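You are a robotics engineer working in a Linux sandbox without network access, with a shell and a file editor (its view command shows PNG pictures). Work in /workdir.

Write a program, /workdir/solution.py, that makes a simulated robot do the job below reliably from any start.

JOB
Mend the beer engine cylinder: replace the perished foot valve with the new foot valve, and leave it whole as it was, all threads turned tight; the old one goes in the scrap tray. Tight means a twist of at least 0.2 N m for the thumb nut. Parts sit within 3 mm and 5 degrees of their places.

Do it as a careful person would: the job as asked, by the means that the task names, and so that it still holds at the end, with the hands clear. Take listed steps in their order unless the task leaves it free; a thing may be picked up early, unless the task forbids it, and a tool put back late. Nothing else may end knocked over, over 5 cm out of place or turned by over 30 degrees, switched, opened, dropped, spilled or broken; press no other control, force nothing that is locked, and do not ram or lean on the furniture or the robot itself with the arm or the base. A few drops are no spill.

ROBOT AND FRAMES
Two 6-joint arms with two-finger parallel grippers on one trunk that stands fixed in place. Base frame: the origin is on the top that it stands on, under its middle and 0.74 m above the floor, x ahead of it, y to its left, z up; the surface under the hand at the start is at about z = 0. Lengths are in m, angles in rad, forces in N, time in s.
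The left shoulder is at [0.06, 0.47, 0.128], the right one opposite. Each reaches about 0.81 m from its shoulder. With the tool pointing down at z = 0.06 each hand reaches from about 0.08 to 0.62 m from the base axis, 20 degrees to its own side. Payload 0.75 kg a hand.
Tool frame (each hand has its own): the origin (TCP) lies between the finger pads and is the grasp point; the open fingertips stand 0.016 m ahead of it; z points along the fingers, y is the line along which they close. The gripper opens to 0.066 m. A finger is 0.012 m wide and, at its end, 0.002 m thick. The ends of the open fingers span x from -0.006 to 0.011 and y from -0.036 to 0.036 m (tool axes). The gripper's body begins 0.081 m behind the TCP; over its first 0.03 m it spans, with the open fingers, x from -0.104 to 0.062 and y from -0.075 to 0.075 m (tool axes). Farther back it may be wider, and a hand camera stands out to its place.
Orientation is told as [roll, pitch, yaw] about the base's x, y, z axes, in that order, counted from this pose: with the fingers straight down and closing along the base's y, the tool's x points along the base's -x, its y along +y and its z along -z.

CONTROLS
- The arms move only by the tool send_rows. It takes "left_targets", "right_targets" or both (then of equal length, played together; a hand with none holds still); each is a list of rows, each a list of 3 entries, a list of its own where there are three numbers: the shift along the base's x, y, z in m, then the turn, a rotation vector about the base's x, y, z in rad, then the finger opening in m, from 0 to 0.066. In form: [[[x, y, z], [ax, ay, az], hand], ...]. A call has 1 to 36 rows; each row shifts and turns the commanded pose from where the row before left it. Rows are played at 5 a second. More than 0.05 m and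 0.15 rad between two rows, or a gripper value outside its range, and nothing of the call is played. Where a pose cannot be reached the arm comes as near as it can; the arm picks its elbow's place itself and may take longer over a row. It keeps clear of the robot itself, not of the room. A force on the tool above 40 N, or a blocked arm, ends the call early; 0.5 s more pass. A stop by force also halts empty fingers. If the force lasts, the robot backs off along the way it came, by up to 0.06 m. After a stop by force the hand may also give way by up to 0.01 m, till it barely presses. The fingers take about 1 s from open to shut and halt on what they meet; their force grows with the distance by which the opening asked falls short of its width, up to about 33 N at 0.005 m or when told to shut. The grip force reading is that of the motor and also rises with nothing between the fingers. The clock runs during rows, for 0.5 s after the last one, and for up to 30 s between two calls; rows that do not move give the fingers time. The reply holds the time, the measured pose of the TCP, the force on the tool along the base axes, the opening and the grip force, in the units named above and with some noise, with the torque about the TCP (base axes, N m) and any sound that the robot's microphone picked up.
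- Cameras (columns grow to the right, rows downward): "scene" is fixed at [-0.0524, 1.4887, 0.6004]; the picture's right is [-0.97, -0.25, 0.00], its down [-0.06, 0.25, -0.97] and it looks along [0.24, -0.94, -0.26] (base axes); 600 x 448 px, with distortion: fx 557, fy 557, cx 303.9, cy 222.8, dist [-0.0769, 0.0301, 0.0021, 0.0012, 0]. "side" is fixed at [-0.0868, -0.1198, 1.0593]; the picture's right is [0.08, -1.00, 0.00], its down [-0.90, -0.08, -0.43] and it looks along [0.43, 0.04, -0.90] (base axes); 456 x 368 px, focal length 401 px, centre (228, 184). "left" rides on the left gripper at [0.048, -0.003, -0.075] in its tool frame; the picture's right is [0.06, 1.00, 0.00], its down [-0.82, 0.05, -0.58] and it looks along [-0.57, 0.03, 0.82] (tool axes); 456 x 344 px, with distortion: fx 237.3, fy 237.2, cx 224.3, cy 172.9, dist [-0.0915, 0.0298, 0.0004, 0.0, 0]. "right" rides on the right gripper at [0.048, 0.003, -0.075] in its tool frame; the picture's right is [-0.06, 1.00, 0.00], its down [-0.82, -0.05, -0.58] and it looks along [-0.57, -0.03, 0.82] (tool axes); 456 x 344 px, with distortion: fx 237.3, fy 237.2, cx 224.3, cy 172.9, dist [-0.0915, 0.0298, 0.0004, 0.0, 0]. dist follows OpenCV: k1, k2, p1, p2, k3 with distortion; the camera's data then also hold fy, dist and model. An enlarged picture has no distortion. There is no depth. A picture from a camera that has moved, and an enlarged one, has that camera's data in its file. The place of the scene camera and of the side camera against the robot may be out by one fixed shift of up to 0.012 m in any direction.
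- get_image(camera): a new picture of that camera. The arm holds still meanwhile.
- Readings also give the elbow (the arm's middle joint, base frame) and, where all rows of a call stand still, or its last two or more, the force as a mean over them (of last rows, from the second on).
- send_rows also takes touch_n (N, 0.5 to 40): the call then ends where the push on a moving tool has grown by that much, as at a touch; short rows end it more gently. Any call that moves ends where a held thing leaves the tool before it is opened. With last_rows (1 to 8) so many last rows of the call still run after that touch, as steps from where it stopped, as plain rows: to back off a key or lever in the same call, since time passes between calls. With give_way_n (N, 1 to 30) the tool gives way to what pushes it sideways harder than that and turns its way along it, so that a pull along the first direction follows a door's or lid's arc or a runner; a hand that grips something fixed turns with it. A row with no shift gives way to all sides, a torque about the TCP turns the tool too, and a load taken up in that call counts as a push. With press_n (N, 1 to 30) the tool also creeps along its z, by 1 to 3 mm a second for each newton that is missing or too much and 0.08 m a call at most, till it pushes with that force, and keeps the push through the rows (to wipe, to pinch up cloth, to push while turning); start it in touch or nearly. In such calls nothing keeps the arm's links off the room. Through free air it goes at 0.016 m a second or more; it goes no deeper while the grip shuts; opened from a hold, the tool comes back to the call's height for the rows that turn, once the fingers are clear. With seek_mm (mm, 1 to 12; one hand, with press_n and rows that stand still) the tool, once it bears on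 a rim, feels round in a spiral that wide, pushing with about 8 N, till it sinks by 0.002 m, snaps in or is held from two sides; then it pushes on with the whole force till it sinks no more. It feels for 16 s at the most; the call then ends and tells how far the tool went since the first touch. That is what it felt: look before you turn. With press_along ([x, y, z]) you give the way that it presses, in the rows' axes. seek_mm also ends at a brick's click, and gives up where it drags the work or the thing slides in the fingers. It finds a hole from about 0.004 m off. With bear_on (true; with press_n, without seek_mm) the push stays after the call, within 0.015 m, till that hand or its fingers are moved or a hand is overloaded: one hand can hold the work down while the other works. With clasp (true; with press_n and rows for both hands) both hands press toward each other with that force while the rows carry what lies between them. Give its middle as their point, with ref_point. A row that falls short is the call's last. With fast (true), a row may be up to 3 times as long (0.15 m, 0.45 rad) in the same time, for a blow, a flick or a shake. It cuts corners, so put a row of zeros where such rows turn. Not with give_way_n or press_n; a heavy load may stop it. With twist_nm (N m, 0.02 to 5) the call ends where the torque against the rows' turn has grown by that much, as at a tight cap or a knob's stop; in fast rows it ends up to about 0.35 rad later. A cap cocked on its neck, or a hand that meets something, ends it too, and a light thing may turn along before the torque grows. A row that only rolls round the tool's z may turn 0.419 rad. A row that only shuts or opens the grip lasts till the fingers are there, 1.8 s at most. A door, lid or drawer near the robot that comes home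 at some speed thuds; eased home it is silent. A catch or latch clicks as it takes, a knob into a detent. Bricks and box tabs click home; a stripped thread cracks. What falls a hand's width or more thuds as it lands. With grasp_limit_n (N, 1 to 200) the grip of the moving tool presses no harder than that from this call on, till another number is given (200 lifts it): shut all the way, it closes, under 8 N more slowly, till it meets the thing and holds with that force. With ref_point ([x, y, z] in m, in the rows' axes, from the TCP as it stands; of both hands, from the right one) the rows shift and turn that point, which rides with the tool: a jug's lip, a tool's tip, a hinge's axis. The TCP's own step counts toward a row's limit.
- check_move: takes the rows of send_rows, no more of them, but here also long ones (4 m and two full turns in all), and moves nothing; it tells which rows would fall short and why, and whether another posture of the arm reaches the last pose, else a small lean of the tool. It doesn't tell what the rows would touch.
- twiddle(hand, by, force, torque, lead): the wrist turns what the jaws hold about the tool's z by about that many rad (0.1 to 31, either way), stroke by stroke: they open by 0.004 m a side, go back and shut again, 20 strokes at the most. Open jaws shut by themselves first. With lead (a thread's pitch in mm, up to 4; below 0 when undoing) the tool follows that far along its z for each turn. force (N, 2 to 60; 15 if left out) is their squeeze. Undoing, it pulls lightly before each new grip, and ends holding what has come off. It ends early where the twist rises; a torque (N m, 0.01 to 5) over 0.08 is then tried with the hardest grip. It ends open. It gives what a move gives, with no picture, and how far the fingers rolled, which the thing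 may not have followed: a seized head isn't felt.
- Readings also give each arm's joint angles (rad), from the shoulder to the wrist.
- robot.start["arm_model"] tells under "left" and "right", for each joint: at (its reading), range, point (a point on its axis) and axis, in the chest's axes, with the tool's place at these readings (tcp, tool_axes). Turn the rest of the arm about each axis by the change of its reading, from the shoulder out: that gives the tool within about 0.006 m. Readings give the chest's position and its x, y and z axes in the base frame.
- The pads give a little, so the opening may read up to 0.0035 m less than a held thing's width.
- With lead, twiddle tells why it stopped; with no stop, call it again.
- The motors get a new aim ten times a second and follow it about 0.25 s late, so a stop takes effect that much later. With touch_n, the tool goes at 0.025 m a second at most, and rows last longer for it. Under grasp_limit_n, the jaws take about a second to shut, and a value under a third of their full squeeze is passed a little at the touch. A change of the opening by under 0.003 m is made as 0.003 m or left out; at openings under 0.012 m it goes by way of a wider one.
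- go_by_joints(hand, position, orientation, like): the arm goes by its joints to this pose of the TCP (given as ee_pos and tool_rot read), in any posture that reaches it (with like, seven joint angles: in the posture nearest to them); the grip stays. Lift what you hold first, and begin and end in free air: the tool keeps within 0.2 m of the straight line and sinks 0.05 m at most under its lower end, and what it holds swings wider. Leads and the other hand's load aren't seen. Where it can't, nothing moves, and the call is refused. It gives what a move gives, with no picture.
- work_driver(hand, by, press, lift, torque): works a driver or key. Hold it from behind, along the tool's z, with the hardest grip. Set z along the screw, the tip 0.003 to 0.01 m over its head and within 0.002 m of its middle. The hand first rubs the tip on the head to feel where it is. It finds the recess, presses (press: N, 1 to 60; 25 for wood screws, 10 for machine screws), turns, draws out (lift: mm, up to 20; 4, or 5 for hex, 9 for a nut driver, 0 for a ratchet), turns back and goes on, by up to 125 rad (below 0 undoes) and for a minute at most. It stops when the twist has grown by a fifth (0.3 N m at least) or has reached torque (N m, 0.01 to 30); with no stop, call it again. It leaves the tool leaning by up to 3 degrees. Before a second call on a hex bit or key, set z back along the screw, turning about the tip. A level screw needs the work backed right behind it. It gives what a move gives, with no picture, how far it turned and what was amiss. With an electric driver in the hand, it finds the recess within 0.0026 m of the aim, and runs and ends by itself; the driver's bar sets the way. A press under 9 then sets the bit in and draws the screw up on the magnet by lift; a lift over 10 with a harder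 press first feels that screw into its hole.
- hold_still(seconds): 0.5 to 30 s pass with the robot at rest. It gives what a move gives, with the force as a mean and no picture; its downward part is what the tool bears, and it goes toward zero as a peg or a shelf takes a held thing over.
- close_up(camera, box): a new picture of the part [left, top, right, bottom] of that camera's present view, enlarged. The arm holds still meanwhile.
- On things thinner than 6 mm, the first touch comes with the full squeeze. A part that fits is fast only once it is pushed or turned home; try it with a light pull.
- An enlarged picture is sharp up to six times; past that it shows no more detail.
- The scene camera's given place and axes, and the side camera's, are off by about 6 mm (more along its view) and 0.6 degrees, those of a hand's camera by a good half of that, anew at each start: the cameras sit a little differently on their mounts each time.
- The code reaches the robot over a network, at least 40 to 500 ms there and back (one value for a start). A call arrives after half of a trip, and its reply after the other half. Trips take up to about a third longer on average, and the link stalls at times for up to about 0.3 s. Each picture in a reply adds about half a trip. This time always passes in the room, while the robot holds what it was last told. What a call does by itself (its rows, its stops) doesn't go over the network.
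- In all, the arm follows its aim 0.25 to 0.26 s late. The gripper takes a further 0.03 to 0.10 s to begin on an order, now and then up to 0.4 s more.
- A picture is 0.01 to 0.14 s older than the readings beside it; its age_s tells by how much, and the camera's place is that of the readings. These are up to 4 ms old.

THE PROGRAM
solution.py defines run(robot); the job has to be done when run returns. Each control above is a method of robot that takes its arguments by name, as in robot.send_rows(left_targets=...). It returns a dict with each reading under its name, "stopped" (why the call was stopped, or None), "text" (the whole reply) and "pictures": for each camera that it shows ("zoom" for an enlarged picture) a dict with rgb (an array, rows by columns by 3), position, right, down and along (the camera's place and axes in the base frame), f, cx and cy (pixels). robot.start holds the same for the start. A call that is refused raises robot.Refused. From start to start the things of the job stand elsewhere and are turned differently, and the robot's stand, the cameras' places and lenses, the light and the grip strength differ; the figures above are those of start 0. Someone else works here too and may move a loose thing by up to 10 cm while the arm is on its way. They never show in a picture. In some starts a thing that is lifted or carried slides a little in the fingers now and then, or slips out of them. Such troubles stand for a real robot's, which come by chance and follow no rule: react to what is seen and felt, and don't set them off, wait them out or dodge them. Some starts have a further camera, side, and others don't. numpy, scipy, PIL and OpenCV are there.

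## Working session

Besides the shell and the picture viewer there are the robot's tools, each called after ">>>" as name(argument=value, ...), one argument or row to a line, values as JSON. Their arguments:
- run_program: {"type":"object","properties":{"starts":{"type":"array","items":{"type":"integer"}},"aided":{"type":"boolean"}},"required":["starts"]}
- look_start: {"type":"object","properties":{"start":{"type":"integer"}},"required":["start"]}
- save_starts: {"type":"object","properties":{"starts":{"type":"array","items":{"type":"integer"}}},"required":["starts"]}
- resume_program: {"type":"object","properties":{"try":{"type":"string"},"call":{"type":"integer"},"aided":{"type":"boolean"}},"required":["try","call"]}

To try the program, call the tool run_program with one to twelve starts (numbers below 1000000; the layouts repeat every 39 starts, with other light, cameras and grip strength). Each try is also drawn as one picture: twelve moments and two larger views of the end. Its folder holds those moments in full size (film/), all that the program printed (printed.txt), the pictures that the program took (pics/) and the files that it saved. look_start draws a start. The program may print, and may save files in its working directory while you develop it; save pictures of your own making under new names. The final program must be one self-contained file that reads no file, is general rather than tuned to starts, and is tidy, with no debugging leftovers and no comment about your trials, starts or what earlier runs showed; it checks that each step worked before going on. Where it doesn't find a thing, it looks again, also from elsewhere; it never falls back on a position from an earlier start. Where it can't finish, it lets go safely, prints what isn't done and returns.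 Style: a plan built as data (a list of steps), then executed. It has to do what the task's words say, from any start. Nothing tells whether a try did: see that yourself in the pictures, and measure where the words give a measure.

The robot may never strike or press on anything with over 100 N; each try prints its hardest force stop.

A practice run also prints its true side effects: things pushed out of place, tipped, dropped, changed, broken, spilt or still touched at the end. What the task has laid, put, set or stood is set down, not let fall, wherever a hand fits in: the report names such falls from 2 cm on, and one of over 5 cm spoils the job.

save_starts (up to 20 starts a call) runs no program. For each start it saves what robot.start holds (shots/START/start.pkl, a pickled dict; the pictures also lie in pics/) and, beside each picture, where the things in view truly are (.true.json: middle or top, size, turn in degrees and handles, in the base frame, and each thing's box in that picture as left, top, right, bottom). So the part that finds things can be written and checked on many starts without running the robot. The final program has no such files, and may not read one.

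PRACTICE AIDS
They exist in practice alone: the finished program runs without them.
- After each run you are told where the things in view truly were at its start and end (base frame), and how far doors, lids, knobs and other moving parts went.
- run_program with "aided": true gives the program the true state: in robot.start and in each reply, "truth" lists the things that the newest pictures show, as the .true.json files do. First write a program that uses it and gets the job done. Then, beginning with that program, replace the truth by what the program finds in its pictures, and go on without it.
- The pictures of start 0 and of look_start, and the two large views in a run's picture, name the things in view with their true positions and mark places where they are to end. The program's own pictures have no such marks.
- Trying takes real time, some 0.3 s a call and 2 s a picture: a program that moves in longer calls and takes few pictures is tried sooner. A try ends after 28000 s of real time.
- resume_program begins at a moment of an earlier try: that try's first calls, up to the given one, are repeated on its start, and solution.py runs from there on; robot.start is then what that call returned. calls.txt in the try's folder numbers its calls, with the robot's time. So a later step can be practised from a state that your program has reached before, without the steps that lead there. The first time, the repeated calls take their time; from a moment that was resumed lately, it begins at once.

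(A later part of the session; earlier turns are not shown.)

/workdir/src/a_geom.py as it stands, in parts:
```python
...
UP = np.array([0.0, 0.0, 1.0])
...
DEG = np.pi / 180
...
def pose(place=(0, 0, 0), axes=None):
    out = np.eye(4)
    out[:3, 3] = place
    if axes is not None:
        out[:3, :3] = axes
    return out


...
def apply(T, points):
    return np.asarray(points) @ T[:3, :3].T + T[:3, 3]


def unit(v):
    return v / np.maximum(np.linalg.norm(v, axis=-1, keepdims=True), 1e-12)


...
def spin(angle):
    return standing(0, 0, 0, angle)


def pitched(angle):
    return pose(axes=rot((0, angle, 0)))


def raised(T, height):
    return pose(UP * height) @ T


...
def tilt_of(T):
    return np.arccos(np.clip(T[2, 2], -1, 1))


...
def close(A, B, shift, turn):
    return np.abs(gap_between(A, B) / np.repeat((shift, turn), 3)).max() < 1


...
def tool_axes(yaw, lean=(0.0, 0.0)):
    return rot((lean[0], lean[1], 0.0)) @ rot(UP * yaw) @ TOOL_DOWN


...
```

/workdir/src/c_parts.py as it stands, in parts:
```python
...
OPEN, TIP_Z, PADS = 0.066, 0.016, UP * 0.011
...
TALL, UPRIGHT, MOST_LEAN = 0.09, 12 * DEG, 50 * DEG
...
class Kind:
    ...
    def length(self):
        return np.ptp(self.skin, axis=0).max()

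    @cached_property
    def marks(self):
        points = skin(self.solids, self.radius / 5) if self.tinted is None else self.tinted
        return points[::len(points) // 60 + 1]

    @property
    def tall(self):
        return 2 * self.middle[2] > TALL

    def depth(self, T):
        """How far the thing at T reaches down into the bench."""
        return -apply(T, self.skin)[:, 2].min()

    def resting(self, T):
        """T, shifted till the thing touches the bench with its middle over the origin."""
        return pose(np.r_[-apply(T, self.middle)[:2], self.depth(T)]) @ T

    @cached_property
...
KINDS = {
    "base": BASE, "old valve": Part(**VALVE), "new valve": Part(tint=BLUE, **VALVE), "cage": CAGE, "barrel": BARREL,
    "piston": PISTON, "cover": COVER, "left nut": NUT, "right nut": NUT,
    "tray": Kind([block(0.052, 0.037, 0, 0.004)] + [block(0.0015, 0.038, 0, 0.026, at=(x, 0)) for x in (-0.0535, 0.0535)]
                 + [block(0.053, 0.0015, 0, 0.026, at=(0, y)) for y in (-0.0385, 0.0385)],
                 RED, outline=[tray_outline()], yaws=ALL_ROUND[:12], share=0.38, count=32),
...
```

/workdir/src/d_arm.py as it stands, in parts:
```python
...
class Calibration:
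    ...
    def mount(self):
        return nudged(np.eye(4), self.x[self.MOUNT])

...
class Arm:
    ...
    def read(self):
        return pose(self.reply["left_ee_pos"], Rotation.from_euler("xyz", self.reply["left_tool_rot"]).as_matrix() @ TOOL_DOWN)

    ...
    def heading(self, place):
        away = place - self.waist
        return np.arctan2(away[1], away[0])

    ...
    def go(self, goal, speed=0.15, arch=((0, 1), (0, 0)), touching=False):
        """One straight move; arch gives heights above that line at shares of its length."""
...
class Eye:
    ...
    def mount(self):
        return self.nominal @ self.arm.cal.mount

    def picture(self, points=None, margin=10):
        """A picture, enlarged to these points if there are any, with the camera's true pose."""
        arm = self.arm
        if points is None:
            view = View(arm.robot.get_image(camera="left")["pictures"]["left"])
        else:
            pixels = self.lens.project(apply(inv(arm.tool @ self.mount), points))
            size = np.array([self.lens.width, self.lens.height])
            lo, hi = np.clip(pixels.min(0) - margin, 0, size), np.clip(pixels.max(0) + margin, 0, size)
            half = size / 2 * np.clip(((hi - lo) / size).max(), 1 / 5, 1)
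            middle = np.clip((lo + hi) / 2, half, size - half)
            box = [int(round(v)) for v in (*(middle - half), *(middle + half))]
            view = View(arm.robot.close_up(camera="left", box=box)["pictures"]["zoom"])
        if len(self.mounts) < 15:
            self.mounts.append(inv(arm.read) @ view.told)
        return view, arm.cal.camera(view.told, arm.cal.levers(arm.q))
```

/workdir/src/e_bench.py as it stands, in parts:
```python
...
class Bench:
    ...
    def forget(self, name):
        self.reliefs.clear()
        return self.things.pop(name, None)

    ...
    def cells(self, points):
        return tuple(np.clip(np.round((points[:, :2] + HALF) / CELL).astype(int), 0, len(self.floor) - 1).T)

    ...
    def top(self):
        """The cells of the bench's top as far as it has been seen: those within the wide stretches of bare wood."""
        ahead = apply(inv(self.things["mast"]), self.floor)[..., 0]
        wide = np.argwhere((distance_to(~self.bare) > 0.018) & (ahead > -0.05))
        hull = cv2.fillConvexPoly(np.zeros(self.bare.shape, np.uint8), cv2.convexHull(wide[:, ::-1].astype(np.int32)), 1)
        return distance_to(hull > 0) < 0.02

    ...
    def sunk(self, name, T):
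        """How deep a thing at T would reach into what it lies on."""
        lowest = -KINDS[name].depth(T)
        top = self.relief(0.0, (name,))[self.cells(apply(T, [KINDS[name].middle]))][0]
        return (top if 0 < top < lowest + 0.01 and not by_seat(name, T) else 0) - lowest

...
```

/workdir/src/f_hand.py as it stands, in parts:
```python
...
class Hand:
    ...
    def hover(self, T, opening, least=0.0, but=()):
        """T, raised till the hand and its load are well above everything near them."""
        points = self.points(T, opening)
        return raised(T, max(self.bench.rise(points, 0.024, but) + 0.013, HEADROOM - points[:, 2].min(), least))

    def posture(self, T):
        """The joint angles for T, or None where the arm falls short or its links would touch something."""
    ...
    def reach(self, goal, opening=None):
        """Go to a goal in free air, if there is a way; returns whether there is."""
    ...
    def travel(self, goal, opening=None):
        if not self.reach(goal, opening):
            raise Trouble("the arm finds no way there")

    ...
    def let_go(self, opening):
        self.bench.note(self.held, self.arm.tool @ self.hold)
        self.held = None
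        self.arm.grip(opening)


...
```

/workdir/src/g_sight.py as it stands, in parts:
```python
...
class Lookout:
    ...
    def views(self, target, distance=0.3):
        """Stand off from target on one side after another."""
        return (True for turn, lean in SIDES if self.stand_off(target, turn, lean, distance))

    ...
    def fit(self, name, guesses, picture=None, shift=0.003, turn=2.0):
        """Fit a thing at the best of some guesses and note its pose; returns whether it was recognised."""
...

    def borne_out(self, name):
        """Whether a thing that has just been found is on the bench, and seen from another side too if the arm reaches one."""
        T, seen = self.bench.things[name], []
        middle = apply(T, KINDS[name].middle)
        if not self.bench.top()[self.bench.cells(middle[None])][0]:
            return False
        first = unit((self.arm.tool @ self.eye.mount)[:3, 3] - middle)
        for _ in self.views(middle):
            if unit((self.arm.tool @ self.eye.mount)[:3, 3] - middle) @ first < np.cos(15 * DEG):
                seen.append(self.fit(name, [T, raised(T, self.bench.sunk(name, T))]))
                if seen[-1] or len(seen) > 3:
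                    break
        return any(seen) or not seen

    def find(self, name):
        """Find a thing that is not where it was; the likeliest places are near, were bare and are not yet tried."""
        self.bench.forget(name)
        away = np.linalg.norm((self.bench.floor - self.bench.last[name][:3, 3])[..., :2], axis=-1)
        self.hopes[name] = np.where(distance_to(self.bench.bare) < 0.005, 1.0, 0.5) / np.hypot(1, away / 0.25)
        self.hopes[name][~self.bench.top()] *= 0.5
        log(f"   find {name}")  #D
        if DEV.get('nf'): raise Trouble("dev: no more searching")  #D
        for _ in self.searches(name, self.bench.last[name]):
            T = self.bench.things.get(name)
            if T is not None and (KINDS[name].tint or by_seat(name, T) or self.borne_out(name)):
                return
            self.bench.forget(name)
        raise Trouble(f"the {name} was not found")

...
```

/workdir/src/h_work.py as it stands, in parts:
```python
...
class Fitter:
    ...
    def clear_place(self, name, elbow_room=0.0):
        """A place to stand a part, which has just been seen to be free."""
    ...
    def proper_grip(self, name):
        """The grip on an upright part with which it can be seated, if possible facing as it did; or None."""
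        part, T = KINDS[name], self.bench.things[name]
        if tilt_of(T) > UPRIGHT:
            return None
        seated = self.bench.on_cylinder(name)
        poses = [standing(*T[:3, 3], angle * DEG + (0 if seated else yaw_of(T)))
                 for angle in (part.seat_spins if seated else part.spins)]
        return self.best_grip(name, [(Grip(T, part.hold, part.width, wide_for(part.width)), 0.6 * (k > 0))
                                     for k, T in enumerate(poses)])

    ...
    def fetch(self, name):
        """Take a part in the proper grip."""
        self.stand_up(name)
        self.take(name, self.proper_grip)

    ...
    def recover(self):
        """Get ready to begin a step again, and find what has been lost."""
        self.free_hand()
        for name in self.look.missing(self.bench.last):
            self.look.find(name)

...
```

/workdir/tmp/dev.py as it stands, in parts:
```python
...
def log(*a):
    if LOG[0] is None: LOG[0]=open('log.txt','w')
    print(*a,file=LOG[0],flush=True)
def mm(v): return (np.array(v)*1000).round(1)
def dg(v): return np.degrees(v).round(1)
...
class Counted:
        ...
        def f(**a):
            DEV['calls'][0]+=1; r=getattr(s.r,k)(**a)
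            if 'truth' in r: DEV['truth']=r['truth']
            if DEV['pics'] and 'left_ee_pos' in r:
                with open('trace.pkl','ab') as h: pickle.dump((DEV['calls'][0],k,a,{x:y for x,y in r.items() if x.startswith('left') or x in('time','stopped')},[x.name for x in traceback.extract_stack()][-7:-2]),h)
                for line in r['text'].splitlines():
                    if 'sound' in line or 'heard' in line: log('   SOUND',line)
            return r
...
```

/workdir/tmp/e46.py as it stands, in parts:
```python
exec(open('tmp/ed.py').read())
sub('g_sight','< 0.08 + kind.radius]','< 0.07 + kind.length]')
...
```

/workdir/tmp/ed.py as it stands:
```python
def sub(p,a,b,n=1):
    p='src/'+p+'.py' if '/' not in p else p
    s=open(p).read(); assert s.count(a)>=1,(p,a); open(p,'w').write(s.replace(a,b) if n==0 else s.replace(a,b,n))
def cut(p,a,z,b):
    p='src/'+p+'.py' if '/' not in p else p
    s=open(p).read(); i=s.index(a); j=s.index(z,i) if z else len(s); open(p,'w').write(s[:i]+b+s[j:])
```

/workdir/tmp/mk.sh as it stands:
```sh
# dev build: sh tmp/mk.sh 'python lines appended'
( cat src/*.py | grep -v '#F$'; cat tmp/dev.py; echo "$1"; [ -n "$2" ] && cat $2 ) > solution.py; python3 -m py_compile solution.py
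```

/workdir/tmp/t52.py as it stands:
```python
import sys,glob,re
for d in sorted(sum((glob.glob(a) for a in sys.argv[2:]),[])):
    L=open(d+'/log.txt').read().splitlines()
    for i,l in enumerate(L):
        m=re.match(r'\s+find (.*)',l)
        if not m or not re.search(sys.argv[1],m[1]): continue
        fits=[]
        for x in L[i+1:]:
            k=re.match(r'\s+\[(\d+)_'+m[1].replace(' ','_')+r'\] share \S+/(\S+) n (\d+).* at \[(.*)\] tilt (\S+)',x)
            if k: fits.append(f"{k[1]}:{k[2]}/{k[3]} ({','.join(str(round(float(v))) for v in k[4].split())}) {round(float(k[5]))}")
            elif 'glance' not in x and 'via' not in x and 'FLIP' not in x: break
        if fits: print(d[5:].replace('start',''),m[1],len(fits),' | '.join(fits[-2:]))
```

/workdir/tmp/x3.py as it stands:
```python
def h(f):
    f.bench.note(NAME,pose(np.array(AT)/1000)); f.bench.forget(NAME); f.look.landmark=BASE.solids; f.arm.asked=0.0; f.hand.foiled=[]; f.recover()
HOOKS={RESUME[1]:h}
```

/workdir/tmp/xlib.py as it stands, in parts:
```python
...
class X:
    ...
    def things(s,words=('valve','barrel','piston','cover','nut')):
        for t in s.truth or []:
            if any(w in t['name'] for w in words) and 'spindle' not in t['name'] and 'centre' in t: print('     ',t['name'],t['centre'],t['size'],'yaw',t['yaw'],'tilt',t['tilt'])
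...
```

```bash
cd /workdir && python3 tmp/t52.py 'barrel|cover|piston|cage|nut|old' 'runs/04[4-9]*' 'runs/05[0-7]*' | awk '{$1=$1};1' | cut -c1-130 | head -90
```

```text
046_400 right nut 3 032:0.00/0 (71,22,0) 1 | 033:0.72/130 (70,21,-1) 1
046_400 right nut 3 039:0.00/0 (72,22,0) 2 | 040:0.77/131 (71,22,-1) 2
047_13 left nut 39 072:0.73/130 (-320,-96,18) 178 | 074:0.74/198 (-323,-96,11) 178
047_13 left nut 2 084:0.62/126 (-207,-18,9) 90 | 085:0.64/126 (-206,-17,7) 89
047_13 left nut 3 094:0.74/132 (-115,59,0) 1 | 096:0.64/135 (-114,60,-1) 1
047_13 right nut 2 100:0.54/141 (-141,-13,-4) 46 | 101:0.41/129 (-145,-11,1) 41
047_13 right nut 2 108:0.71/211 (-144,-8,10) 178 | 109:0.71/210 (-145,-6,14) 179
047_14 left nut 19 047:0.75/123 (-297,60,12) 179 | 049:0.73/205 (-296,61,11) 178
047_14 right nut 2 069:0.71/136 (-99,-52,-1) 1 | 070:0.71/133 (-100,-52,-1) 1
047_16 left nut 15 049:0.70/183 (-240,30,15) 179 | 051:0.70/207 (-239,26,12) 179
047_17 left nut 3 033:0.66/211 (-194,38,11) 178 | 035:0.71/212 (-192,39,12) 179
047_17 right nut 3 093:0.70/209 (114,-57,13) 179 | 095:0.66/199 (114,-56,13) 178
047_20 left nut 2 026:0.70/220 (-104,25,11) 178 | 027:0.69/211 (-104,26,13) 179
047_20 left nut 2 053:0.72/136 (-231,80,-3) 1 | 054:0.74/133 (-231,81,-2) 1
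047_20 right nut 4 060:0.55/217 (-158,96,8) 177 | 062:0.68/205 (-156,95,11) 179
047_22 left nut 16 044:0.63/163 (-18,41,166) 1 | 045:0.71/132 (-17,41,164) 1
047_22 right nut 3 054:0.66/124 (96,-85,10) 90 | 056:0.61/136 (94,-84,14) 89
047_22 right nut 3 064:0.51/156 (-192,-21,10) 91 | 066:0.42/136 (-190,-20,9) 91
047_23 left nut 20 040:0.60/118 (-265,22,22) 177 | 042:0.57/208 (-270,21,20) 174
047_23 right nut 3 063:0.70/156 (-58,-90,11) 179 | 065:0.54/215 (-58,-88,12) 179
047_25 left nut 4 029:0.00/0 (92,29,13) 179 | 030:0.68/206 (91,28,12) 178
047_25 left nut 2 045:0.68/136 (-226,56,-2) 2 | 046:0.66/129 (-226,57,-2) 2
047_25 right nut 3 054:0.66/107 (74,-78,-1) 1 | 056:0.63/131 (74,-77,-1) 1
047_26 left nut 9 028:0.58/162 (-211,46,15) 177 | 030:0.70/199 (-209,44,12) 179
047_26 right nut 9 056:0.57/155 (-207,21,12) 88 | 058:0.68/118 (-206,20,10) 90
047_28 left nut 139 201:0.30/101 (86,-312,10) 90 | 202:0.27/88 (218,-318,14) 22
047_31 left nut 16 042:0.54/159 (-22,36,163) 2 | 043:0.73/132 (-23,35,162) 2
047_31 right nut 3 053:0.77/206 (-155,-96,14) 179 | 055:0.72/208 (-155,-94,12) 178
047_31 right nut 11 074:0.75/188 (-232,-68,14) 179 | 076:0.74/205 (-232,-70,11) 178
047_32 left nut 2 032:0.72/137 (-93,17,-1) 1 | 033:0.62/135 (-94,18,-1) 0
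047_32 right nut 4 047:0.30/73 (230,-168,28) 101 | 048:0.70/113 (13,-301,12) 178
048_16 left nut 3 034:0.54/172 (-73,-24,9) 91 | 036:0.44/138 (-75,-21,14) 89
048_16 left nut 2 043:0.61/155 (-73,-23,9) 91 | 044:0.53/138 (-74,-21,14) 89
048_16 right nut 3 059:0.75/108 (-44,-183,1) 1 | 061:0.69/131 (-44,-183,-1) 1
048_17 left nut 3 034:0.66/205 (-205,20,12) 178 | 036:0.72/213 (-203,21,13) 179
048_17 right nut 3 059:0.72/209 (94,-57,13) 179 | 061:0.66/191 (94,-56,13) 180
048_28 left nut 21 066:0.68/133 (-211,92,13) 178 | 068:0.69/200 (-210,92,13) 179
048_28 right nut 3 090:0.66/205 (109,-4,11) 179 | 092:0.65/185 (108,-2,12) 179
048_28 right nut 2 109:0.70/133 (-243,46,-2) 1 | 110:0.71/132 (-243,46,-1) 1
048_32 left nut 3 032:0.74/26 (92,68,0) 1 | 033:0.72/133 (93,68,-1) 1
048_32 right nut 3 038:0.72/137 (-34,-226,11) 179 | 040:0.53/208 (-34,-224,12) 178
049_28 left nut 21 049:0.61/155 (-27,41,164) 1 | 050:0.67/134 (-28,40,164) 1
050_32 right nut 4 044:0.28/80 (84,-312,13) 89 | 045:0.70/112 (13,-300,13) 179
051_405 left nut 2 095:0.44/108 (-122,-24,12) 25 | 096:0.60/126 (-122,-38,-4) 3
051_405 left nut 1 187:0.51/168 (1,50,163) 1
051_407 barrel 3 079:0.58/160 (161,63,26) 92 | 081:0.57/240 (159,63,27) 92
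051_414 right nut 3 102:0.72/115 (-71,-155,-1) 1 | 104:0.67/131 (-71,-153,-3) 1
053_12 cover 2 080:0.70/356 (20,139,0) 2 | 081:0.74/436 (19,140,0) 2
053_12 left nut 50 141:0.51/111 (17,-39,173) 51 | 142:0.36/129 (10,-42,177) 66
053_12 left nut 64 216:0.64/92 (-300,18,16) 88 | 218:0.62/142 (-302,18,13) 89
053_12 left nut 2 222:0.76/132 (-189,-9,-2) 1 | 223:0.68/133 (-189,-7,-2) 1
053_14 barrel 8 056:0.54/175 (204,-199,43) 90 | 058:0.35/235 (232,-203,68) 91
053_14 barrel 6 070:0.26/90 (441,249,22) 84 | 071:0.48/109 (415,282,41) 95
053_2 barrel 20 068:0.39/228 (136,402,26) 94 | 069:0.39/223 (146,394,27) 90
053_2 barrel 24 107:0.24/230 (191,425,35) 93 | 108:0.36/239 (182,432,28) 91
053_2 barrel 40 154:0.32/228 (183,392,35) 90 | 155:0.37/247 (186,422,35) 92
053_2 barrel 6 166:0.20/213 (19,561,39) 88 | 167:0.53/325 (20,540,26) 87
053_2 barrel 28 201:0.57/223 (157,579,24) 90 | 203:0.37/231 (151,566,24) 90
053_2 barrel 19 226:0.31/262 (150,582,36) 83 | 227:0.41/211 (148,564,30) 88
053_2 barrel 6 237:0.45/137 (146,558,26) 88 | 238:0.22/233 (151,555,31) 88
053_2 barrel 2 242:0.54/74 (146,560,34) 93 | 243:0.46/254 (156,565,41) 99
053_2 barrel 6 250:0.46/137 (150,560,24) 89 | 251:0.22/229 (150,557,30) 92
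053_2 barrel 2 255:0.53/73 (149,558,40) 93 | 256:0.42/255 (158,557,45) 99
053_2 barrel 7 264:0.25/217 (153,569,36) 87 | 265:0.53/196 (137,546,18) 89
053_2 barrel 5 270:0.28/246 (160,550,34) 90 | 271:0.40/184 (146,575,52) 91
053_2 barrel 6 281:0.45/87 (147,559,63) 103 | 282:0.36/185 (136,568,65) 101
053_2 barrel 18 304:0.49/104 (131,559,30) 92 | 305:0.31/212 (137,568,42) 90
053_20 left nut 1 026:0.61/179 (0,50,170) 1
053_20 left nut 1 030:0.62/170 (0,50,170) 0
053_20 cage 3 077:0.67/451 (116,46,0) 0 | 079:0.49/613 (115,45,-1) 0
053_20 right nut 2 119:0.76/106 (110,-8,-4) 1 | 120:0.67/117 (108,-7,-2) 1
053_20 right nut 3 124:0.67/123 (172,34,-2) 1 | 126:0.67/133 (171,34,-2) 1
053_25 barrel 2 077:0.66/150 (-48,-143,-1) 0 | 078:0.58/248 (-49,-142,-5) 0
053_25 barrel 10 090:0.50/105 (-43,-135,30) 92 | 091:0.73/214 (-44,-138,27) 90
053_25 left nut 5 128:0.85/80 (204,128,-2) 34 | 130:0.61/133 (199,131,3) 36
053_26 barrel 6 048:0.45/93 (-215,-51,58) 92 | 049:0.54/201 (-190,-57,43) 89
053_26 barrel 2 067:0.62/150 (-286,-43,2) 0 | 068:0.58/242 (-285,-42,-1) 0
053_26 cage 22 110:0.65/487 (-82,146,0) 0 | 112:0.63/620 (-81,146,1) 0
053_26 left nut 5 143:0.59/134 (-83,-68,-1) 1 | 145:0.60/133 (-82,-66,-2) 1
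053_3 piston 7 047:0.46/173 (-140,-51,-1) 4 | 049:0.74/286 (-140,-52,-2) 1
053_3 old valve 81 165:0.62/131 (-46,63,35) 169 | 167:0.39/159 (-50,63,34) 164
053_3 old valve 12 182:0.70/126 (-42,67,33) 149 | 183:0.64/201 (-53,50,0) 31
053_31 piston 2 046:0.48/158 (-95,-95,-1) 2 | 047:0.67/259 (-95,-95,-2) 0
053_31 cage 5 060:0.59/428 (-109,-12,0) 0 | 062:0.66/529 (-110,-12,0) 0
053_31 left nut 1 121:0.57/162 (0,50,164) 1
053_35 barrel 23 077:0.66/163 (-183,4,0) 0 | 079:0.61/253 (-182,4,-4) 0
053_35 barrel 4 107:0.50/147 (-22,-34,39) 90 | 108:0.36/116 (-8,-58,44) 90
053_35 barrel 5 117:0.60/175 (-146,-152,27) 90 | 119:0.67/261 (-145,-151,28) 90
053_35 barrel 2 121:0.75/155 (-145,-151,28) 90 | 122:0.78/225 (-146,-151,29) 91
053_35 right nut 2 150:0.75/138 (-163,-97,-2) 3 | 151:0.70/133 (-163,-96,-1) 2
```

```bash
cd /workdir && cat > tmp/e47.py <<'E'
exec(open('tmp/ed.py').read())
cut('g_sight','    def borne_out(self, name):','    def find(self, name):','''    def borne_out(self, name):
        """Whether a find is on the bench, and is seen in the same pose from two sides if the arm reaches them."""
        T, looks = self.bench.things[name], 0
        middle = apply(T, KINDS[name].middle)
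        if not self.bench.top()[self.bench.cells(middle[None])][0]:
            return False
        before = unit(self.eye.place - middle)
        for _ in self.views(middle):
            side = unit(self.eye.place - middle)
            if side @ before > np.cos(15 * DEG):
                continue
            if self.fit(name, [T, raised(T, self.bench.sunk(name, T))]):
                if close(T, self.bench.things[name], 0.007, 8 * DEG):
                    return True
                T, before = self.bench.things[name], side
            if (looks := looks + 1) > 3:
                break
        return not looks

''')
sub('d_arm','''    def picture(self, points=None, margin=10):''','''    @property
    def place(self):
        return apply(self.arm.tool, self.mount[:3, 3])

    def picture(self, points=None, margin=10):''')
E
python3 tmp/e47.py; grep -n "def borne_out" -A24 src/g_sight.py | tail -8; sh tmp/mk.sh 'RESUME=("053_start2",6); LAST=7; NAME="barrel"; AT=(12.1,156.4,171.8)' tmp/x3.py
```

```text
191-        return not looks
192-
193-    def find(self, name):
194-        """Find a thing that is not where it was; the likeliest places are near, were bare and are not yet tried."""
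195-        self.bench.forget(name)
196-        away = np.linalg.norm((self.bench.floor - self.bench.last[name][:3, 3])[..., :2], axis=-1)
197-        self.hopes[name] = np.where(distance_to(self.bench.bare) < 0.005, 1.0, 0.5) / np.hypot(1, away / 0.25)
198-        self.hopes[name][~self.bench.top()] *= 0.5
```

>>> resume_program(
  try="053_start2",
  call=229,
)

```text
start 2: the program ran to its end; ended at 672 s after 116 calls; force stops 0; side effects: none; picture: runs/060_start2/film.png
truly, at the start (base frame, m): foot valve middle [0.392, 0.24, 0.017], turned -17.0 degrees; valve cage middle [0.284, 0.203, 0.047], turned -87.0 degrees; steel barrel middle [0.284, 0.203, 0.097], turned -87.0 degrees; piston middle [0.284, 0.203, 0.136], turned -87.0 degrees; top cover middle [0.284, 0.203, 0.165], turned -87.0 degrees; thumb nut middle [0.282, 0.253, 0.172], turned -87.0 degrees; thumb nut middle [0.286, 0.153, 0.172], turned -87.0 degrees; scrap tray top [0.207, 0.06, 0.004], turned 148.0 degrees; tasting glass middle [0.279, -0.603, 0.035], turned 93.0 degrees; tasting glass middle [0.367, -0.599, 0.035], turned 93.0 degrees; tasting glass middle [0.455, -0.595, 0.035], turned 93.0 degrees; leaflet middle [0.556, 0.182, 0.133], turned -88.0 degrees; red miniature middle [0.458, -0.68, 0.053], turned -87.0 degrees; coil spring middle [0.318, -0.196, 0.037], turned 93.0 degrees; valve spindle middle [0.376, -0.193, 0.043], turned 93.0 degrees; scrap tray middle [0.207, 0.06, 0.013], turned 148.0 degrees
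truly, at the end (base frame, m): foot valve middle [0.392, 0.24, 0.017], turned -17.0 degrees; valve cage middle [0.284, 0.202, 0.047], turned -86.0 degrees; steel barrel middle [0.295, 0.497, 0.058], turned 50.0 degrees; piston middle [0.346, 0.417, 0.076], turned -42.0 degrees; top cover middle [0.025, 0.171, 0.016], turned -132.0 degrees; thumb nut middle [0.144, 0.198, 0.007], turned 151.0 degrees; thumb nut middle [0.279, 0.379, 0.007], turned -114.0 degrees; scrap tray top [0.207, 0.06, 0.004], turned 148.0 degrees; tasting glass middle [0.279, -0.603, 0.035], turned 93.0 degrees; tasting glass middle [0.367, -0.599, 0.035], turned 93.0 degrees; tasting glass middle [0.455, -0.595, 0.035], turned 93.0 degrees; red miniature middle [0.458, -0.68, 0.053], turned -87.0 degrees; coil spring middle [0.318, -0.196, 0.037], turned 93.0 degrees; valve spindle middle [0.376, -0.193, 0.043], turned 93.0 degrees; leaflet middle [0.556, 0.182, 0.133], turned -88.0 degrees; blue miniature middle [0.461, -0.746, 0.053], turned -87.0 degrees
Trouble while trying to take off the barrel: something is in the way of the hand
```

```bash
cd /workdir && grep -v 'glance\|_rack' runs/060_start2/log.txt | awk '!/_barrel\] share/ || substr($3,6)+0>0.43' | cut -c1-170 | head -50
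```

```text
STEP 6 take off the barrel t=379 call 208 cpu 0
   find barrel
  [050_barrel] share 0.68/0.45 n 98 d [-61.4  19.3  33.1] [-0.  89.8 -0.1] at [  7.7 379.7  33.1] tilt 89.8 yaw -21.9
  [064_barrel] share 0.62/0.57 n 97 d [-10.7  18.4  -2.7] [-0.9  0.3 -0.1] at [-10.7  66.4  31.3] tilt 1.0 yaw -0.1
  [066_barrel] share 0.47/0.45 n 179 d [ 13.1  -2.1 -11.9] [-3.6 -2.6  0.4] at [ 2.4 64.3 19.4] tilt 5.1 yaw 0.4
  [067_barrel] share 0.60/0.52 n 213 d [-11.8 -11.4  14.3] [-2.9  1.7 -1. ] at [-9.5 52.9 33.6] tilt 7.5 yaw -0.6
  [068_barrel] share 0.69/0.62 n 254 d [-0.9 -2.6 -0.4] [-1.5  0.4 -0.3] at [-10.   51.5  35.7] tilt 9.0 yaw -0.8
   choose room 0.028 clutter 0.00 yaw -0.8 lean [ 0. -0.] at [ -8.1  51.2 138.9]
   choose room 0.028 clutter 0.00 yaw -15.8 lean [ 0. -0.] at [ -8.2  50.7 138.9]
   choose room 0.028 clutter 0.00 yaw -15.8 lean [ 0. -0.] at [ -8.2  50.7 138.9]
   find barrel
  [074_barrel] share 0.56/0.47 n 139 d [-15.6  -0.6  35.4] [ 61.2  58.6 -76.7] at [-22.7  86.6  35.4] tilt 77.0 yaw -91.6
  [080_barrel] share 0.47/0.44 n 177 d [-7.5  8.9 -0.9] [-5.9 -1.6  1.4] at [-7.5 56.9 33.1] tilt 6.1 yaw 1.4
  [087_barrel] share 0.69/0.68 n 174 d [-9.8  2.3  0.9] [-9.1  0.5  7.4] at [-9.8 50.3 34.9] tilt 9.1 yaw 7.3
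  [088_barrel] share 0.67/0.63 n 253 d [ 1.1  0.2 -1.1] [-0.1  0.2 -0.1] at [-9.7 50.1 35.8] tilt 9.2 yaw 7.2
TROUBLE something is in the way of the hand t 587.5 call 278 at [ -7.3  65.1 167.8] ['park:1862', 'fetch:1855', 'take:1751', 'descend:1020', 'settle:1004']
   choose room 0.02 clutter 0.00 yaw -68.0 lean [ 0. -0.] at [ -9.3  48.7 139. ]
   choose room 0.02 clutter 0.00 yaw -68.0 lean [ 0. -0.] at [ -9.3  48.7 139. ]
   choose room 0.02 clutter 0.00 yaw -68.0 lean [ 0. -0.] at [ -9.3  48.7 139. ]
   find barrel
  [091_barrel] share 0.56/0.46 n 155 d [ 2.  -1.4 29.7] [-8.3  0.7 -6.3] at [-8.  49.1 29.7] tilt 8.4 yaw -6.3
  [103_barrel] share 0.67/0.64 n 173 d [-9.7  2.9  0.8] [-9.1 -0.2 -1.2] at [-9.7 50.9 34.8] tilt 9.1 yaw -1.1
  [104_barrel] share 0.67/0.63 n 241 d [ 1.7 -0.  -2.5] [-0.1  0.3 -0.2] at [-9.2 50.5 34.4] tilt 9.1 yaw -1.3
   grip at t=653 off [ 0.5 -0.3  0.3] [-0.1 -0.1  0.1] F [0.1, 0.9, 0.7] Tz 0.04 o 66.0 q5 -0.42
   shut on barrel: 55.7
   choose room 0.028 clutter 0.00 yaw -15.7 lean [-0.  -0.1] at [ 26.2 295.4 102.2]
  [105_held] share 0.62/0.59 n 198 d [3.5 0.4 0.6] [-0.2  2.2  0. ] at [  5.9   0.4 102.8] tilt 177.7 yaw 89.4
      [0.62 0.43 0.32 0.36]
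   lowered t=668 off [ 0.4 -0.6  1.2] [-0.3 -0.1 -0.4] F [-0.9, -0.4, 1.7] Tz 0.03 o 55.4 q5 -0.40
   bears t=669 off [ 0.9 -0.7  1.1] [-0.3 -0.4 -0.4] F [-3.1, -1.0, 6.3] Tz 0.05 o 55.4 q5 -0.40
  [106_barrel] share 0.68/0.65 n 239 d [-0.9  0.2 -0.2] [0.6 0.1 0. ] at [ 24.5 295.1   0.9] tilt 0.3 yaw 74.6
STEP 7 take out the valve cage t=672 call 324 cpu 144
```

```bash
cd /workdir && cat > tmp/e48.py <<'E'
exec(open('tmp/ed.py').read())
sub('h_work','''        if tilt_of(T) > UPRIGHT:
            return None
        seated''','''        if tilt_of(T) > UPRIGHT * (0.4 if part.tall else 1):
            return None
        seated''')
E
python3 tmp/e48.py; cat > tmp/toss.py <<'E'
def toss(f):
    rng=np.random.default_rng(int(abs(sum(DEV['start']['left_ee_pos']))*1e4)+SEED); a=f.arm
    place=f.clear_place(NAME,0.05); f.fetch(NAME); part=KINDS[NAME]
    for _ in range(200):
        T=pose(place+UP*0.2)@spin(a.heading(place)+rng.uniform(-1.2,1.2))@pitched(-rng.uniform(75,110)*DEG)@pose(axes=tool_axes(rng.uniform(-2,2)))
        T=f.hand.hover(raised(T,-0.2),OPEN)
        if T[2,3]<0.2 and f.hand.posture(T) is not None and f.hand.reach(T): break
    log('TOSS',mm(T[:3,3]),dg(tilt_of(T))); f.hand.let_go(OPEN); f.bench.forget(NAME); a.go(raised(a.tool,0.08)); f.hand.travel(f.hand.hover(pose(place+UP*0.2,tool_axes(a.heading(place))),OPEN))
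    try: f.recover()
    except Trouble as t: log('TROUBLE',t); return True
HOOKS={STEP:toss}
E
sh tmp/mk.sh 'LAST=5; SEED=1; STEP=4; NAME="cover"' tmp/toss.py
```

```text
(no output)
```

>>> run_program(
  starts=[0,4,8,12,16,22],
)

```text
start 0: the program ran to its end; ended at 299 s after 180 calls; force stops 0; side effects: none; picture: runs/061_start0/film.png
truly, at the start (base frame, m): foot valve middle [0.47, 0.219, 0.017], turned 52.0 degrees; steel barrel middle [0.3, 0.162, 0.097], turned -94.0 degrees; piston middle [0.3, 0.161, 0.136], turned -94.0 degrees; top cover middle [0.3, 0.162, 0.165], turned -94.0 degrees; thumb nut middle [0.304, 0.211, 0.172], turned -94.0 degrees; thumb nut middle [0.296, 0.112, 0.172], turned -94.0 degrees; scrap tray top [0.414, 0.114, 0.004], turned 49.0 degrees; tasting glass middle [0.285, -0.645, 0.035], turned 86.0 degrees; tasting glass middle [0.373, -0.652, 0.035], turned 86.0 degrees; tasting glass middle [0.197, -0.638, 0.035], turned 86.0 degrees; valve spindle middle [0.344, -0.243, 0.043], turned 86.0 degrees; coil spring middle [0.286, -0.239, 0.037], turned 86.0 degrees; leaflet middle [0.577, -0.382, 0.133], turned -94.0 degrees; red miniature middle [0.365, -0.736, 0.053], turned -94.0 degrees; scrap tray middle [0.414, 0.114, 0.013], turned 49.0 degrees; sealing ring middle [0.29, -0.181, 0.033], turned 86.0 degrees
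truly, at the end (base frame, m): foot valve middle [0.47, 0.219, 0.017], turned 52.0 degrees; steel barrel middle [0.3, 0.162, 0.098], turned -94.0 degrees; piston middle [0.3, 0.162, 0.136], turned -94.0 degrees; top cover middle [0.381, 0.292, 0.016], turned -80.0 degrees; thumb nut middle [0.161, 0.075, 0.007], turned 174.0 degrees; thumb nut middle [0.312, 0.337, 0.007], turned -121.0 degrees; scrap tray top [0.414, 0.114, 0.004], turned 49.0 degrees; scrap tray middle [0.414, 0.114, 0.013], turned 49.0 degrees; tasting glass middle [0.285, -0.645, 0.035], turned 86.0 degrees; leaflet middle [0.603, 0.084, 0.133], turned -96.0 degrees; tasting glass middle [0.373, -0.652, 0.035], turned 86.0 degrees; tasting glass middle [0.197, -0.638, 0.035], turned 86.0 degrees; valve spindle middle [0.344, -0.243, 0.043], turned 86.0 degrees; coil spring middle [0.286, -0.239, 0.037], turned 86.0 degrees; leaflet middle [0.577, -0.382, 0.133], turned -94.0 degrees; red miniature middle [0.365, -0.736, 0.053], turned -94.0 degrees

start 4: the program ran to its end; ended at 427 s after 270 calls; force stops 0; side effects: none; picture: runs/061_start4/film.png
truly, at the start (base frame, m): foot valve middle [0.332, 0.313, 0.017], turned -177.0 degrees; valve cage middle [0.291, 0.185, 0.047], turned -94.0 degrees; steel barrel middle [0.291, 0.185, 0.097], turned -94.0 degrees; piston middle [0.291, 0.185, 0.136], turned -94.0 degrees; top cover middle [0.291, 0.185, 0.165], turned -94.0 degrees; thumb nut middle [0.294, 0.235, 0.172], turned -94.0 degrees; thumb nut middle [0.288, 0.135, 0.172], turned -94.0 degrees; scrap tray top [0.221, 0.005, 0.004], turned 112.0 degrees; tasting glass middle [0.286, -0.621, 0.035], turned 86.0 degrees; tasting glass middle [0.374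, -0.627, 0.035], turned 86.0 degrees; tasting glass middle [0.199, -0.615, 0.035], turned 86.0 degrees; red miniature middle [0.368, -0.712, 0.053], turned -94.0 degrees; leaflet middle [0.575, -0.354, 0.133], turned -94.0 degrees; valve spindle middle [0.34, -0.219, 0.043], turned 86.0 degrees; coil spring middle [0.282, -0.215, 0.037], turned 86.0 degrees; blue miniature middle [0.363, -0.777, 0.053], turned -94.0 degrees
truly, at the end (base frame, m): foot valve middle [0.332, 0.313, 0.017], turned -177.0 degrees; steel barrel middle [0.291, 0.185, 0.098], turned -94.0 degrees; piston middle [0.291, 0.185, 0.136], turned -94.0 degrees; top cover middle [0.308, 0.468, 0.016], turned -168.0 degrees; thumb nut middle [0.143, 0.119, 0.007], turned 165.0 degrees; thumb nut middle [0.285, 0.362, 0.007], turned 74.0 degrees; scrap tray top [0.221, 0.005, 0.004], turned 112.0 degrees; tasting glass middle [0.286, -0.621, 0.035], turned 86.0 degrees; tasting glass middle [0.374, -0.627, 0.035], turned 86.0 degrees; tasting glass middle [0.199, -0.615, 0.035], turned 86.0 degrees; red miniature middle [0.368, -0.712, 0.053], turned -94.0 degrees; leaflet middle [0.575, -0.354, 0.133], turned -94.0 degrees; valve spindle middle [0.34, -0.219, 0.043], turned 86.0 degrees; coil spring middle [0.282, -0.215, 0.037], turned 86.0 degrees; leaflet middle [0.593, 0.176, 0.133], turned -98.0 degrees; blue miniature middle [0.363, -0.777, 0.053], turned -94.0 degrees
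Trouble while trying to take off the right nut: the arm was stopped (stopped in row 1 (left hand): the held thing left the tool; the commanded pose is now the measured one)

start 8: the program ran to its end; ended at 399 s after 228 calls; force stops 0; side effects: none; picture: runs/061_start8/film.png
truly, at the start (base frame, m): foot valve middle [0.355, 0.034, 0.017], turned 20.0 degrees; valve cage middle [0.264, 0.191, 0.047], turned -87.0 degrees; steel barrel middle [0.264, 0.191, 0.097], turned -87.0 degrees; piston middle [0.264, 0.191, 0.136], turned -87.0 degrees; top cover middle [0.264, 0.191, 0.165], turned -87.0 degrees; thumb nut middle [0.261, 0.241, 0.172], turned -87.0 degrees; thumb nut middle [0.266, 0.141, 0.172], turned -87.0 degrees; scrap tray top [0.379, 0.253, 0.004], turned 154.0 degrees; tasting glass middle [0.35, -0.611, 0.035], turned 93.0 degrees; tasting glass middle [0.262, -0.615, 0.035], turned 93.0 degrees; tasting glass middle [0.438, -0.607, 0.035], turned 93.0 degrees; scrap tray middle [0.379, 0.253, 0.013], turned 154.0 degrees; red miniature middle [0.441, -0.691, 0.053], turned -87.0 degrees; coil spring middle [0.3, -0.208, 0.037], turned 93.0 degrees; valve spindle middle [0.358, -0.205, 0.043], turned 93.0 degrees; leaflet middle [0.57, 0.202, 0.133], turned -86.0 degrees
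truly, at the end (base frame, m): foot valve middle [0.355, 0.034, 0.017], turned 20.0 degrees; valve cage middle [0.264, 0.191, 0.047], turned -87.0 degrees; steel barrel middle [0.264, 0.191, 0.098], turned -87.0 degrees; piston middle [0.264, 0.191, 0.136], turned -87.0 degrees; top cover middle [0.0, 0.188, 0.016], turned 78.0 degrees; thumb nut middle [0.124, 0.186, 0.007], turned -34.0 degrees; thumb nut middle [0.13, 0.112, 0.007], turned -174.0 degrees; scrap tray top [0.379, 0.253, 0.004], turned 154.0 degrees; tasting glass middle [0.35, -0.611, 0.035], turned 93.0 degrees; tasting glass middle [0.262, -0.615, 0.035], turned 93.0 degrees; tasting glass middle [0.438, -0.607, 0.035], turned 93.0 degrees; red miniature middle [0.441, -0.691, 0.053], turned -87.0 degrees; coil spring middle [0.3, -0.208, 0.037], turned 93.0 degrees; valve spindle middle [0.358, -0.205, 0.043], turned 93.0 degrees; scrap tray middle [0.379, 0.253, 0.013], turned 154.0 degrees; leaflet middle [0.607, -0.313, 0.133], turned -87.0 degrees

start 12: the program ran to its end; ended at 1238 s after 656 calls; force stops 0; side effects: none; picture: runs/061_start12/film.png
truly, at the start (base frame, m): foot valve middle [0.198, 0.271, 0.017], turned 145.0 degrees; valve cage middle [0.286, 0.2, 0.047], turned -85.0 degrees; steel barrel middle [0.286, 0.2, 0.097], turned -85.0 degrees; piston middle [0.286, 0.2, 0.136], turned -85.0 degrees; top cover middle [0.286, 0.2, 0.165], turned -85.0 degrees; thumb nut middle [0.282, 0.249, 0.172], turned -85.0 degrees; thumb nut middle [0.291, 0.15, 0.172], turned -85.0 degrees; scrap tray top [0.404, 0.285, 0.004], turned 115.0 degrees; tasting glass middle [0.319, -0.606, 0.035], turned 95.0 degrees; tasting glass middle [0.407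, -0.598, 0.035], turned 95.0 degrees; tasting glass middle [0.494, -0.59, 0.035], turned 95.0 degrees; scrap tray middle [0.404, 0.285, 0.013], turned 115.0 degrees; red miniature middle [0.501, -0.675, 0.053], turned -85.0 degrees; coil spring middle [0.339, -0.197, 0.037], turned 95.0 degrees; valve spindle middle [0.397, -0.192, 0.043], turned 95.0 degrees; leaflet middle [0.584, 0.235, 0.133], turned -86.0 degrees
truly, at the end (base frame, m): foot valve middle [0.198, 0.271, 0.017], turned 145.0 degrees; valve cage middle [0.286, 0.2, 0.047], turned -85.0 degrees; steel barrel middle [0.286, 0.2, 0.098], turned -85.0 degrees; piston middle [0.286, 0.2, 0.136], turned -85.0 degrees; top cover middle [0.18, 0.387, 0.016], turned -127.0 degrees; thumb nut middle [0.146, 0.187, 0.007], turned 150.0 degrees; thumb nut middle [0.153, 0.115, 0.007], turned -144.0 degrees; scrap tray top [0.404, 0.285, 0.004], turned 115.0 degrees; tasting glass middle [0.319, -0.606, 0.035], turned 95.0 degrees; tasting glass middle [0.407, -0.598, 0.035], turned 95.0 degrees; scrap tray middle [0.404, 0.285, 0.013], turned 115.0 degrees; tasting glass middle [0.494, -0.59, 0.035], turned 95.0 degrees; red miniature middle [0.501, -0.675, 0.053], turned -85.0 degrees; coil spring middle [0.339, -0.197, 0.037], turned 95.0 degrees; valve spindle middle [0.397, -0.192, 0.043], turned 95.0 degrees; leaflet middle [0.584, 0.235, 0.133], turned -86.0 degrees
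Trouble while trying to take off the cover: the hand has no room at the cover
Trouble while trying to take off the cover: the hand has no room at the cover
Trouble while trying to take off the cover: the arm was stopped (stopped in row 7 (left hand): the arm was blocked (arm near the robot's body); the commanded pose is now the measured one)
Trouble while trying to take off the cover: the hand has no room at the cover
Trouble while trying to take off the cover: the hand has no room at the cover
Trouble while trying to take off the cover: the hand has no room at the cover
Trouble while trying to take off the cover: the arm was stopped (stopped in row 7 (left hand): the arm was blocked (arm near the robot's body); the commanded pose is now the measured one)
Trouble while trying to take off the cover: the hand has no room at the cover
Not done: take off the cover; take out the piston; take off the barrel; take out the valve cage; put the perished valve in the scrap tray; fit the new valve; put back the valve cage; put back the barrel; put back the piston; put back the cover; run the left nut down; run the right nut down; tighten the nuts; make sure that the cylinder is whole; make sure that the perished valve is in the scrap tray; take the hand clear

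start 16: the program ran to its end; ended at 1239 s after 485 calls; force stops 0; side effects: none; picture: runs/061_start16/film.png
truly, at the start (base frame, m): foot valve middle [0.356, 0.308, 0.017], turned 61.0 degrees; valve cage middle [0.252, 0.194, 0.047], turned -90.0 degrees; steel barrel middle [0.252, 0.194, 0.097], turned -90.0 degrees; piston middle [0.252, 0.194, 0.136], turned -90.0 degrees; top cover middle [0.252, 0.194, 0.165], turned -90.0 degrees; thumb nut middle [0.252, 0.244, 0.172], turned -90.0 degrees; thumb nut middle [0.252, 0.144, 0.172], turned -90.0 degrees; scrap tray top [0.322, -0.056, 0.004], turned -84.0 degrees; tasting glass middle [0.301, -0.611, 0.035], turned 90.0 degrees; tasting glass middle [0.213, -0.611, 0.035], turned 90.0 degrees; tasting glass middle [0.389, -0.611, 0.035], turned 90.0 degrees; red miniature middle [0.388, -0.696, 0.053], turned -90.0 degrees; leaflet middle [0.571, -0.326, 0.133], turned -90.0 degrees; valve spindle middle [0.327, -0.206, 0.043], turned 90.0 degrees; coil spring middle [0.269, -0.206, 0.037], turned 90.0 degrees; leaflet middle [0.57, 0.194, 0.133], turned -90.0 degrees
truly, at the end (base frame, m): foot valve middle [0.356, 0.308, 0.017], turned 61.0 degrees; valve cage middle [0.252, 0.194, 0.047], turned -90.0 degrees; steel barrel middle [0.252, 0.194, 0.098], turned -90.0 degrees; piston middle [0.252, 0.194, 0.136], turned -90.0 degrees; top cover middle [0.38, 0.092, 0.016], turned 90.0 degrees; thumb nut middle [0.107, 0.132, 0.007], turned 176.0 degrees; thumb nut middle [0.137, 0.062, 0.007], turned -136.0 degrees; scrap tray top [0.322, -0.056, 0.004], turned -84.0 degrees; scrap tray middle [0.322, -0.056, 0.013], turned -84.0 degrees; leaflet middle [0.57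, 0.194, 0.133], turned -90.0 degrees; measure badge middle [0.327, -0.15, 0.022], turned -90.0 degrees; sealing ring middle [0.269, -0.148, 0.033], turned 90.0 degrees; valve spindle middle [0.327, -0.206, 0.043], turned 90.0 degrees; coil spring middle [0.269, -0.206, 0.037], turned 90.0 degrees; tasting glass middle [0.301, -0.611, 0.035], turned 90.0 degrees; tasting glass middle [0.213, -0.611, 0.035], turned 90.0 degrees
Trouble while trying to take off the cover: the fingers did not get the cover
Trouble while trying to take off the cover: the fingers did not get the cover
Trouble while trying to take off the cover: the fingers did not get the cover
Trouble while trying to take off the cover: the fingers did not get the cover
Trouble while trying to take off the cover: the fingers did not get the cover

start 22: the program ran to its end; ended at 440 s after 216 calls; force stops 0; side effects: none; picture: runs/061_start22/film.png
truly, at the start (base frame, m): foot valve middle [0.263, 0.333, 0.017], turned -117.0 degrees; valve cage middle [0.241, 0.198, 0.047], turned -87.0 degrees; steel barrel middle [0.241, 0.198, 0.097], turned -87.0 degrees; piston middle [0.241, 0.198, 0.136], turned -87.0 degrees; top cover middle [0.241, 0.198, 0.165], turned -87.0 degrees; thumb nut middle [0.238, 0.248, 0.172], turned -87.0 degrees; thumb nut middle [0.243, 0.149, 0.172], turned -87.0 degrees; scrap tray top [0.31, -0.014, 0.004], turned -70.0 degrees; tasting glass middle [0.324, -0.604, 0.035], turned 93.0 degrees; tasting glass middle [0.236, -0.608, 0.035], turned 93.0 degrees; tasting glass middle [0.412, -0.6, 0.035], turned 93.0 degrees; red miniature middle [0.415, -0.685, 0.053], turned -87.0 degrees; valve spindle middle [0.333, -0.198, 0.043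], turned 93.0 degrees; coil spring middle [0.275, -0.2, 0.037], turned 93.0 degrees; leaflet middle [0.569, 0.202, 0.133], turned -87.0 degrees; leaflet middle [0.582, -0.307, 0.133], turned -87.0 degrees
truly, at the end (base frame, m): foot valve middle [0.263, 0.333, 0.017], turned -117.0 degrees; valve cage middle [0.241, 0.198, 0.047], turned -87.0 degrees; steel barrel middle [0.241, 0.198, 0.098], turned -87.0 degrees; piston middle [0.24, 0.199, 0.136], turned -87.0 degrees; top cover middle [-0.031, 0.166, 0.016], turned 63.0 degrees; thumb nut middle [0.111, 0.202, 0.007], turned 157.0 degrees; thumb nut middle [0.104, 0.133, 0.007], turned -169.0 degrees; scrap tray top [0.31, -0.014, 0.004], turned -70.0 degrees; tasting glass middle [0.324, -0.604, 0.035], turned 93.0 degrees; tasting glass middle [0.236, -0.608, 0.035], turned 93.0 degrees; tasting glass middle [0.412, -0.6, 0.035], turned 93.0 degrees; red miniature middle [0.415, -0.685, 0.053], turned -87.0 degrees; scrap tray middle [0.31, -0.014, 0.013], turned -70.0 degrees; valve spindle middle [0.333, -0.198, 0.043], turned 93.0 degrees; coil spring middle [0.275, -0.2, 0.037], turned 93.0 degrees; leaflet middle [0.582, -0.307, 0.133], turned -87.0 degrees
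```

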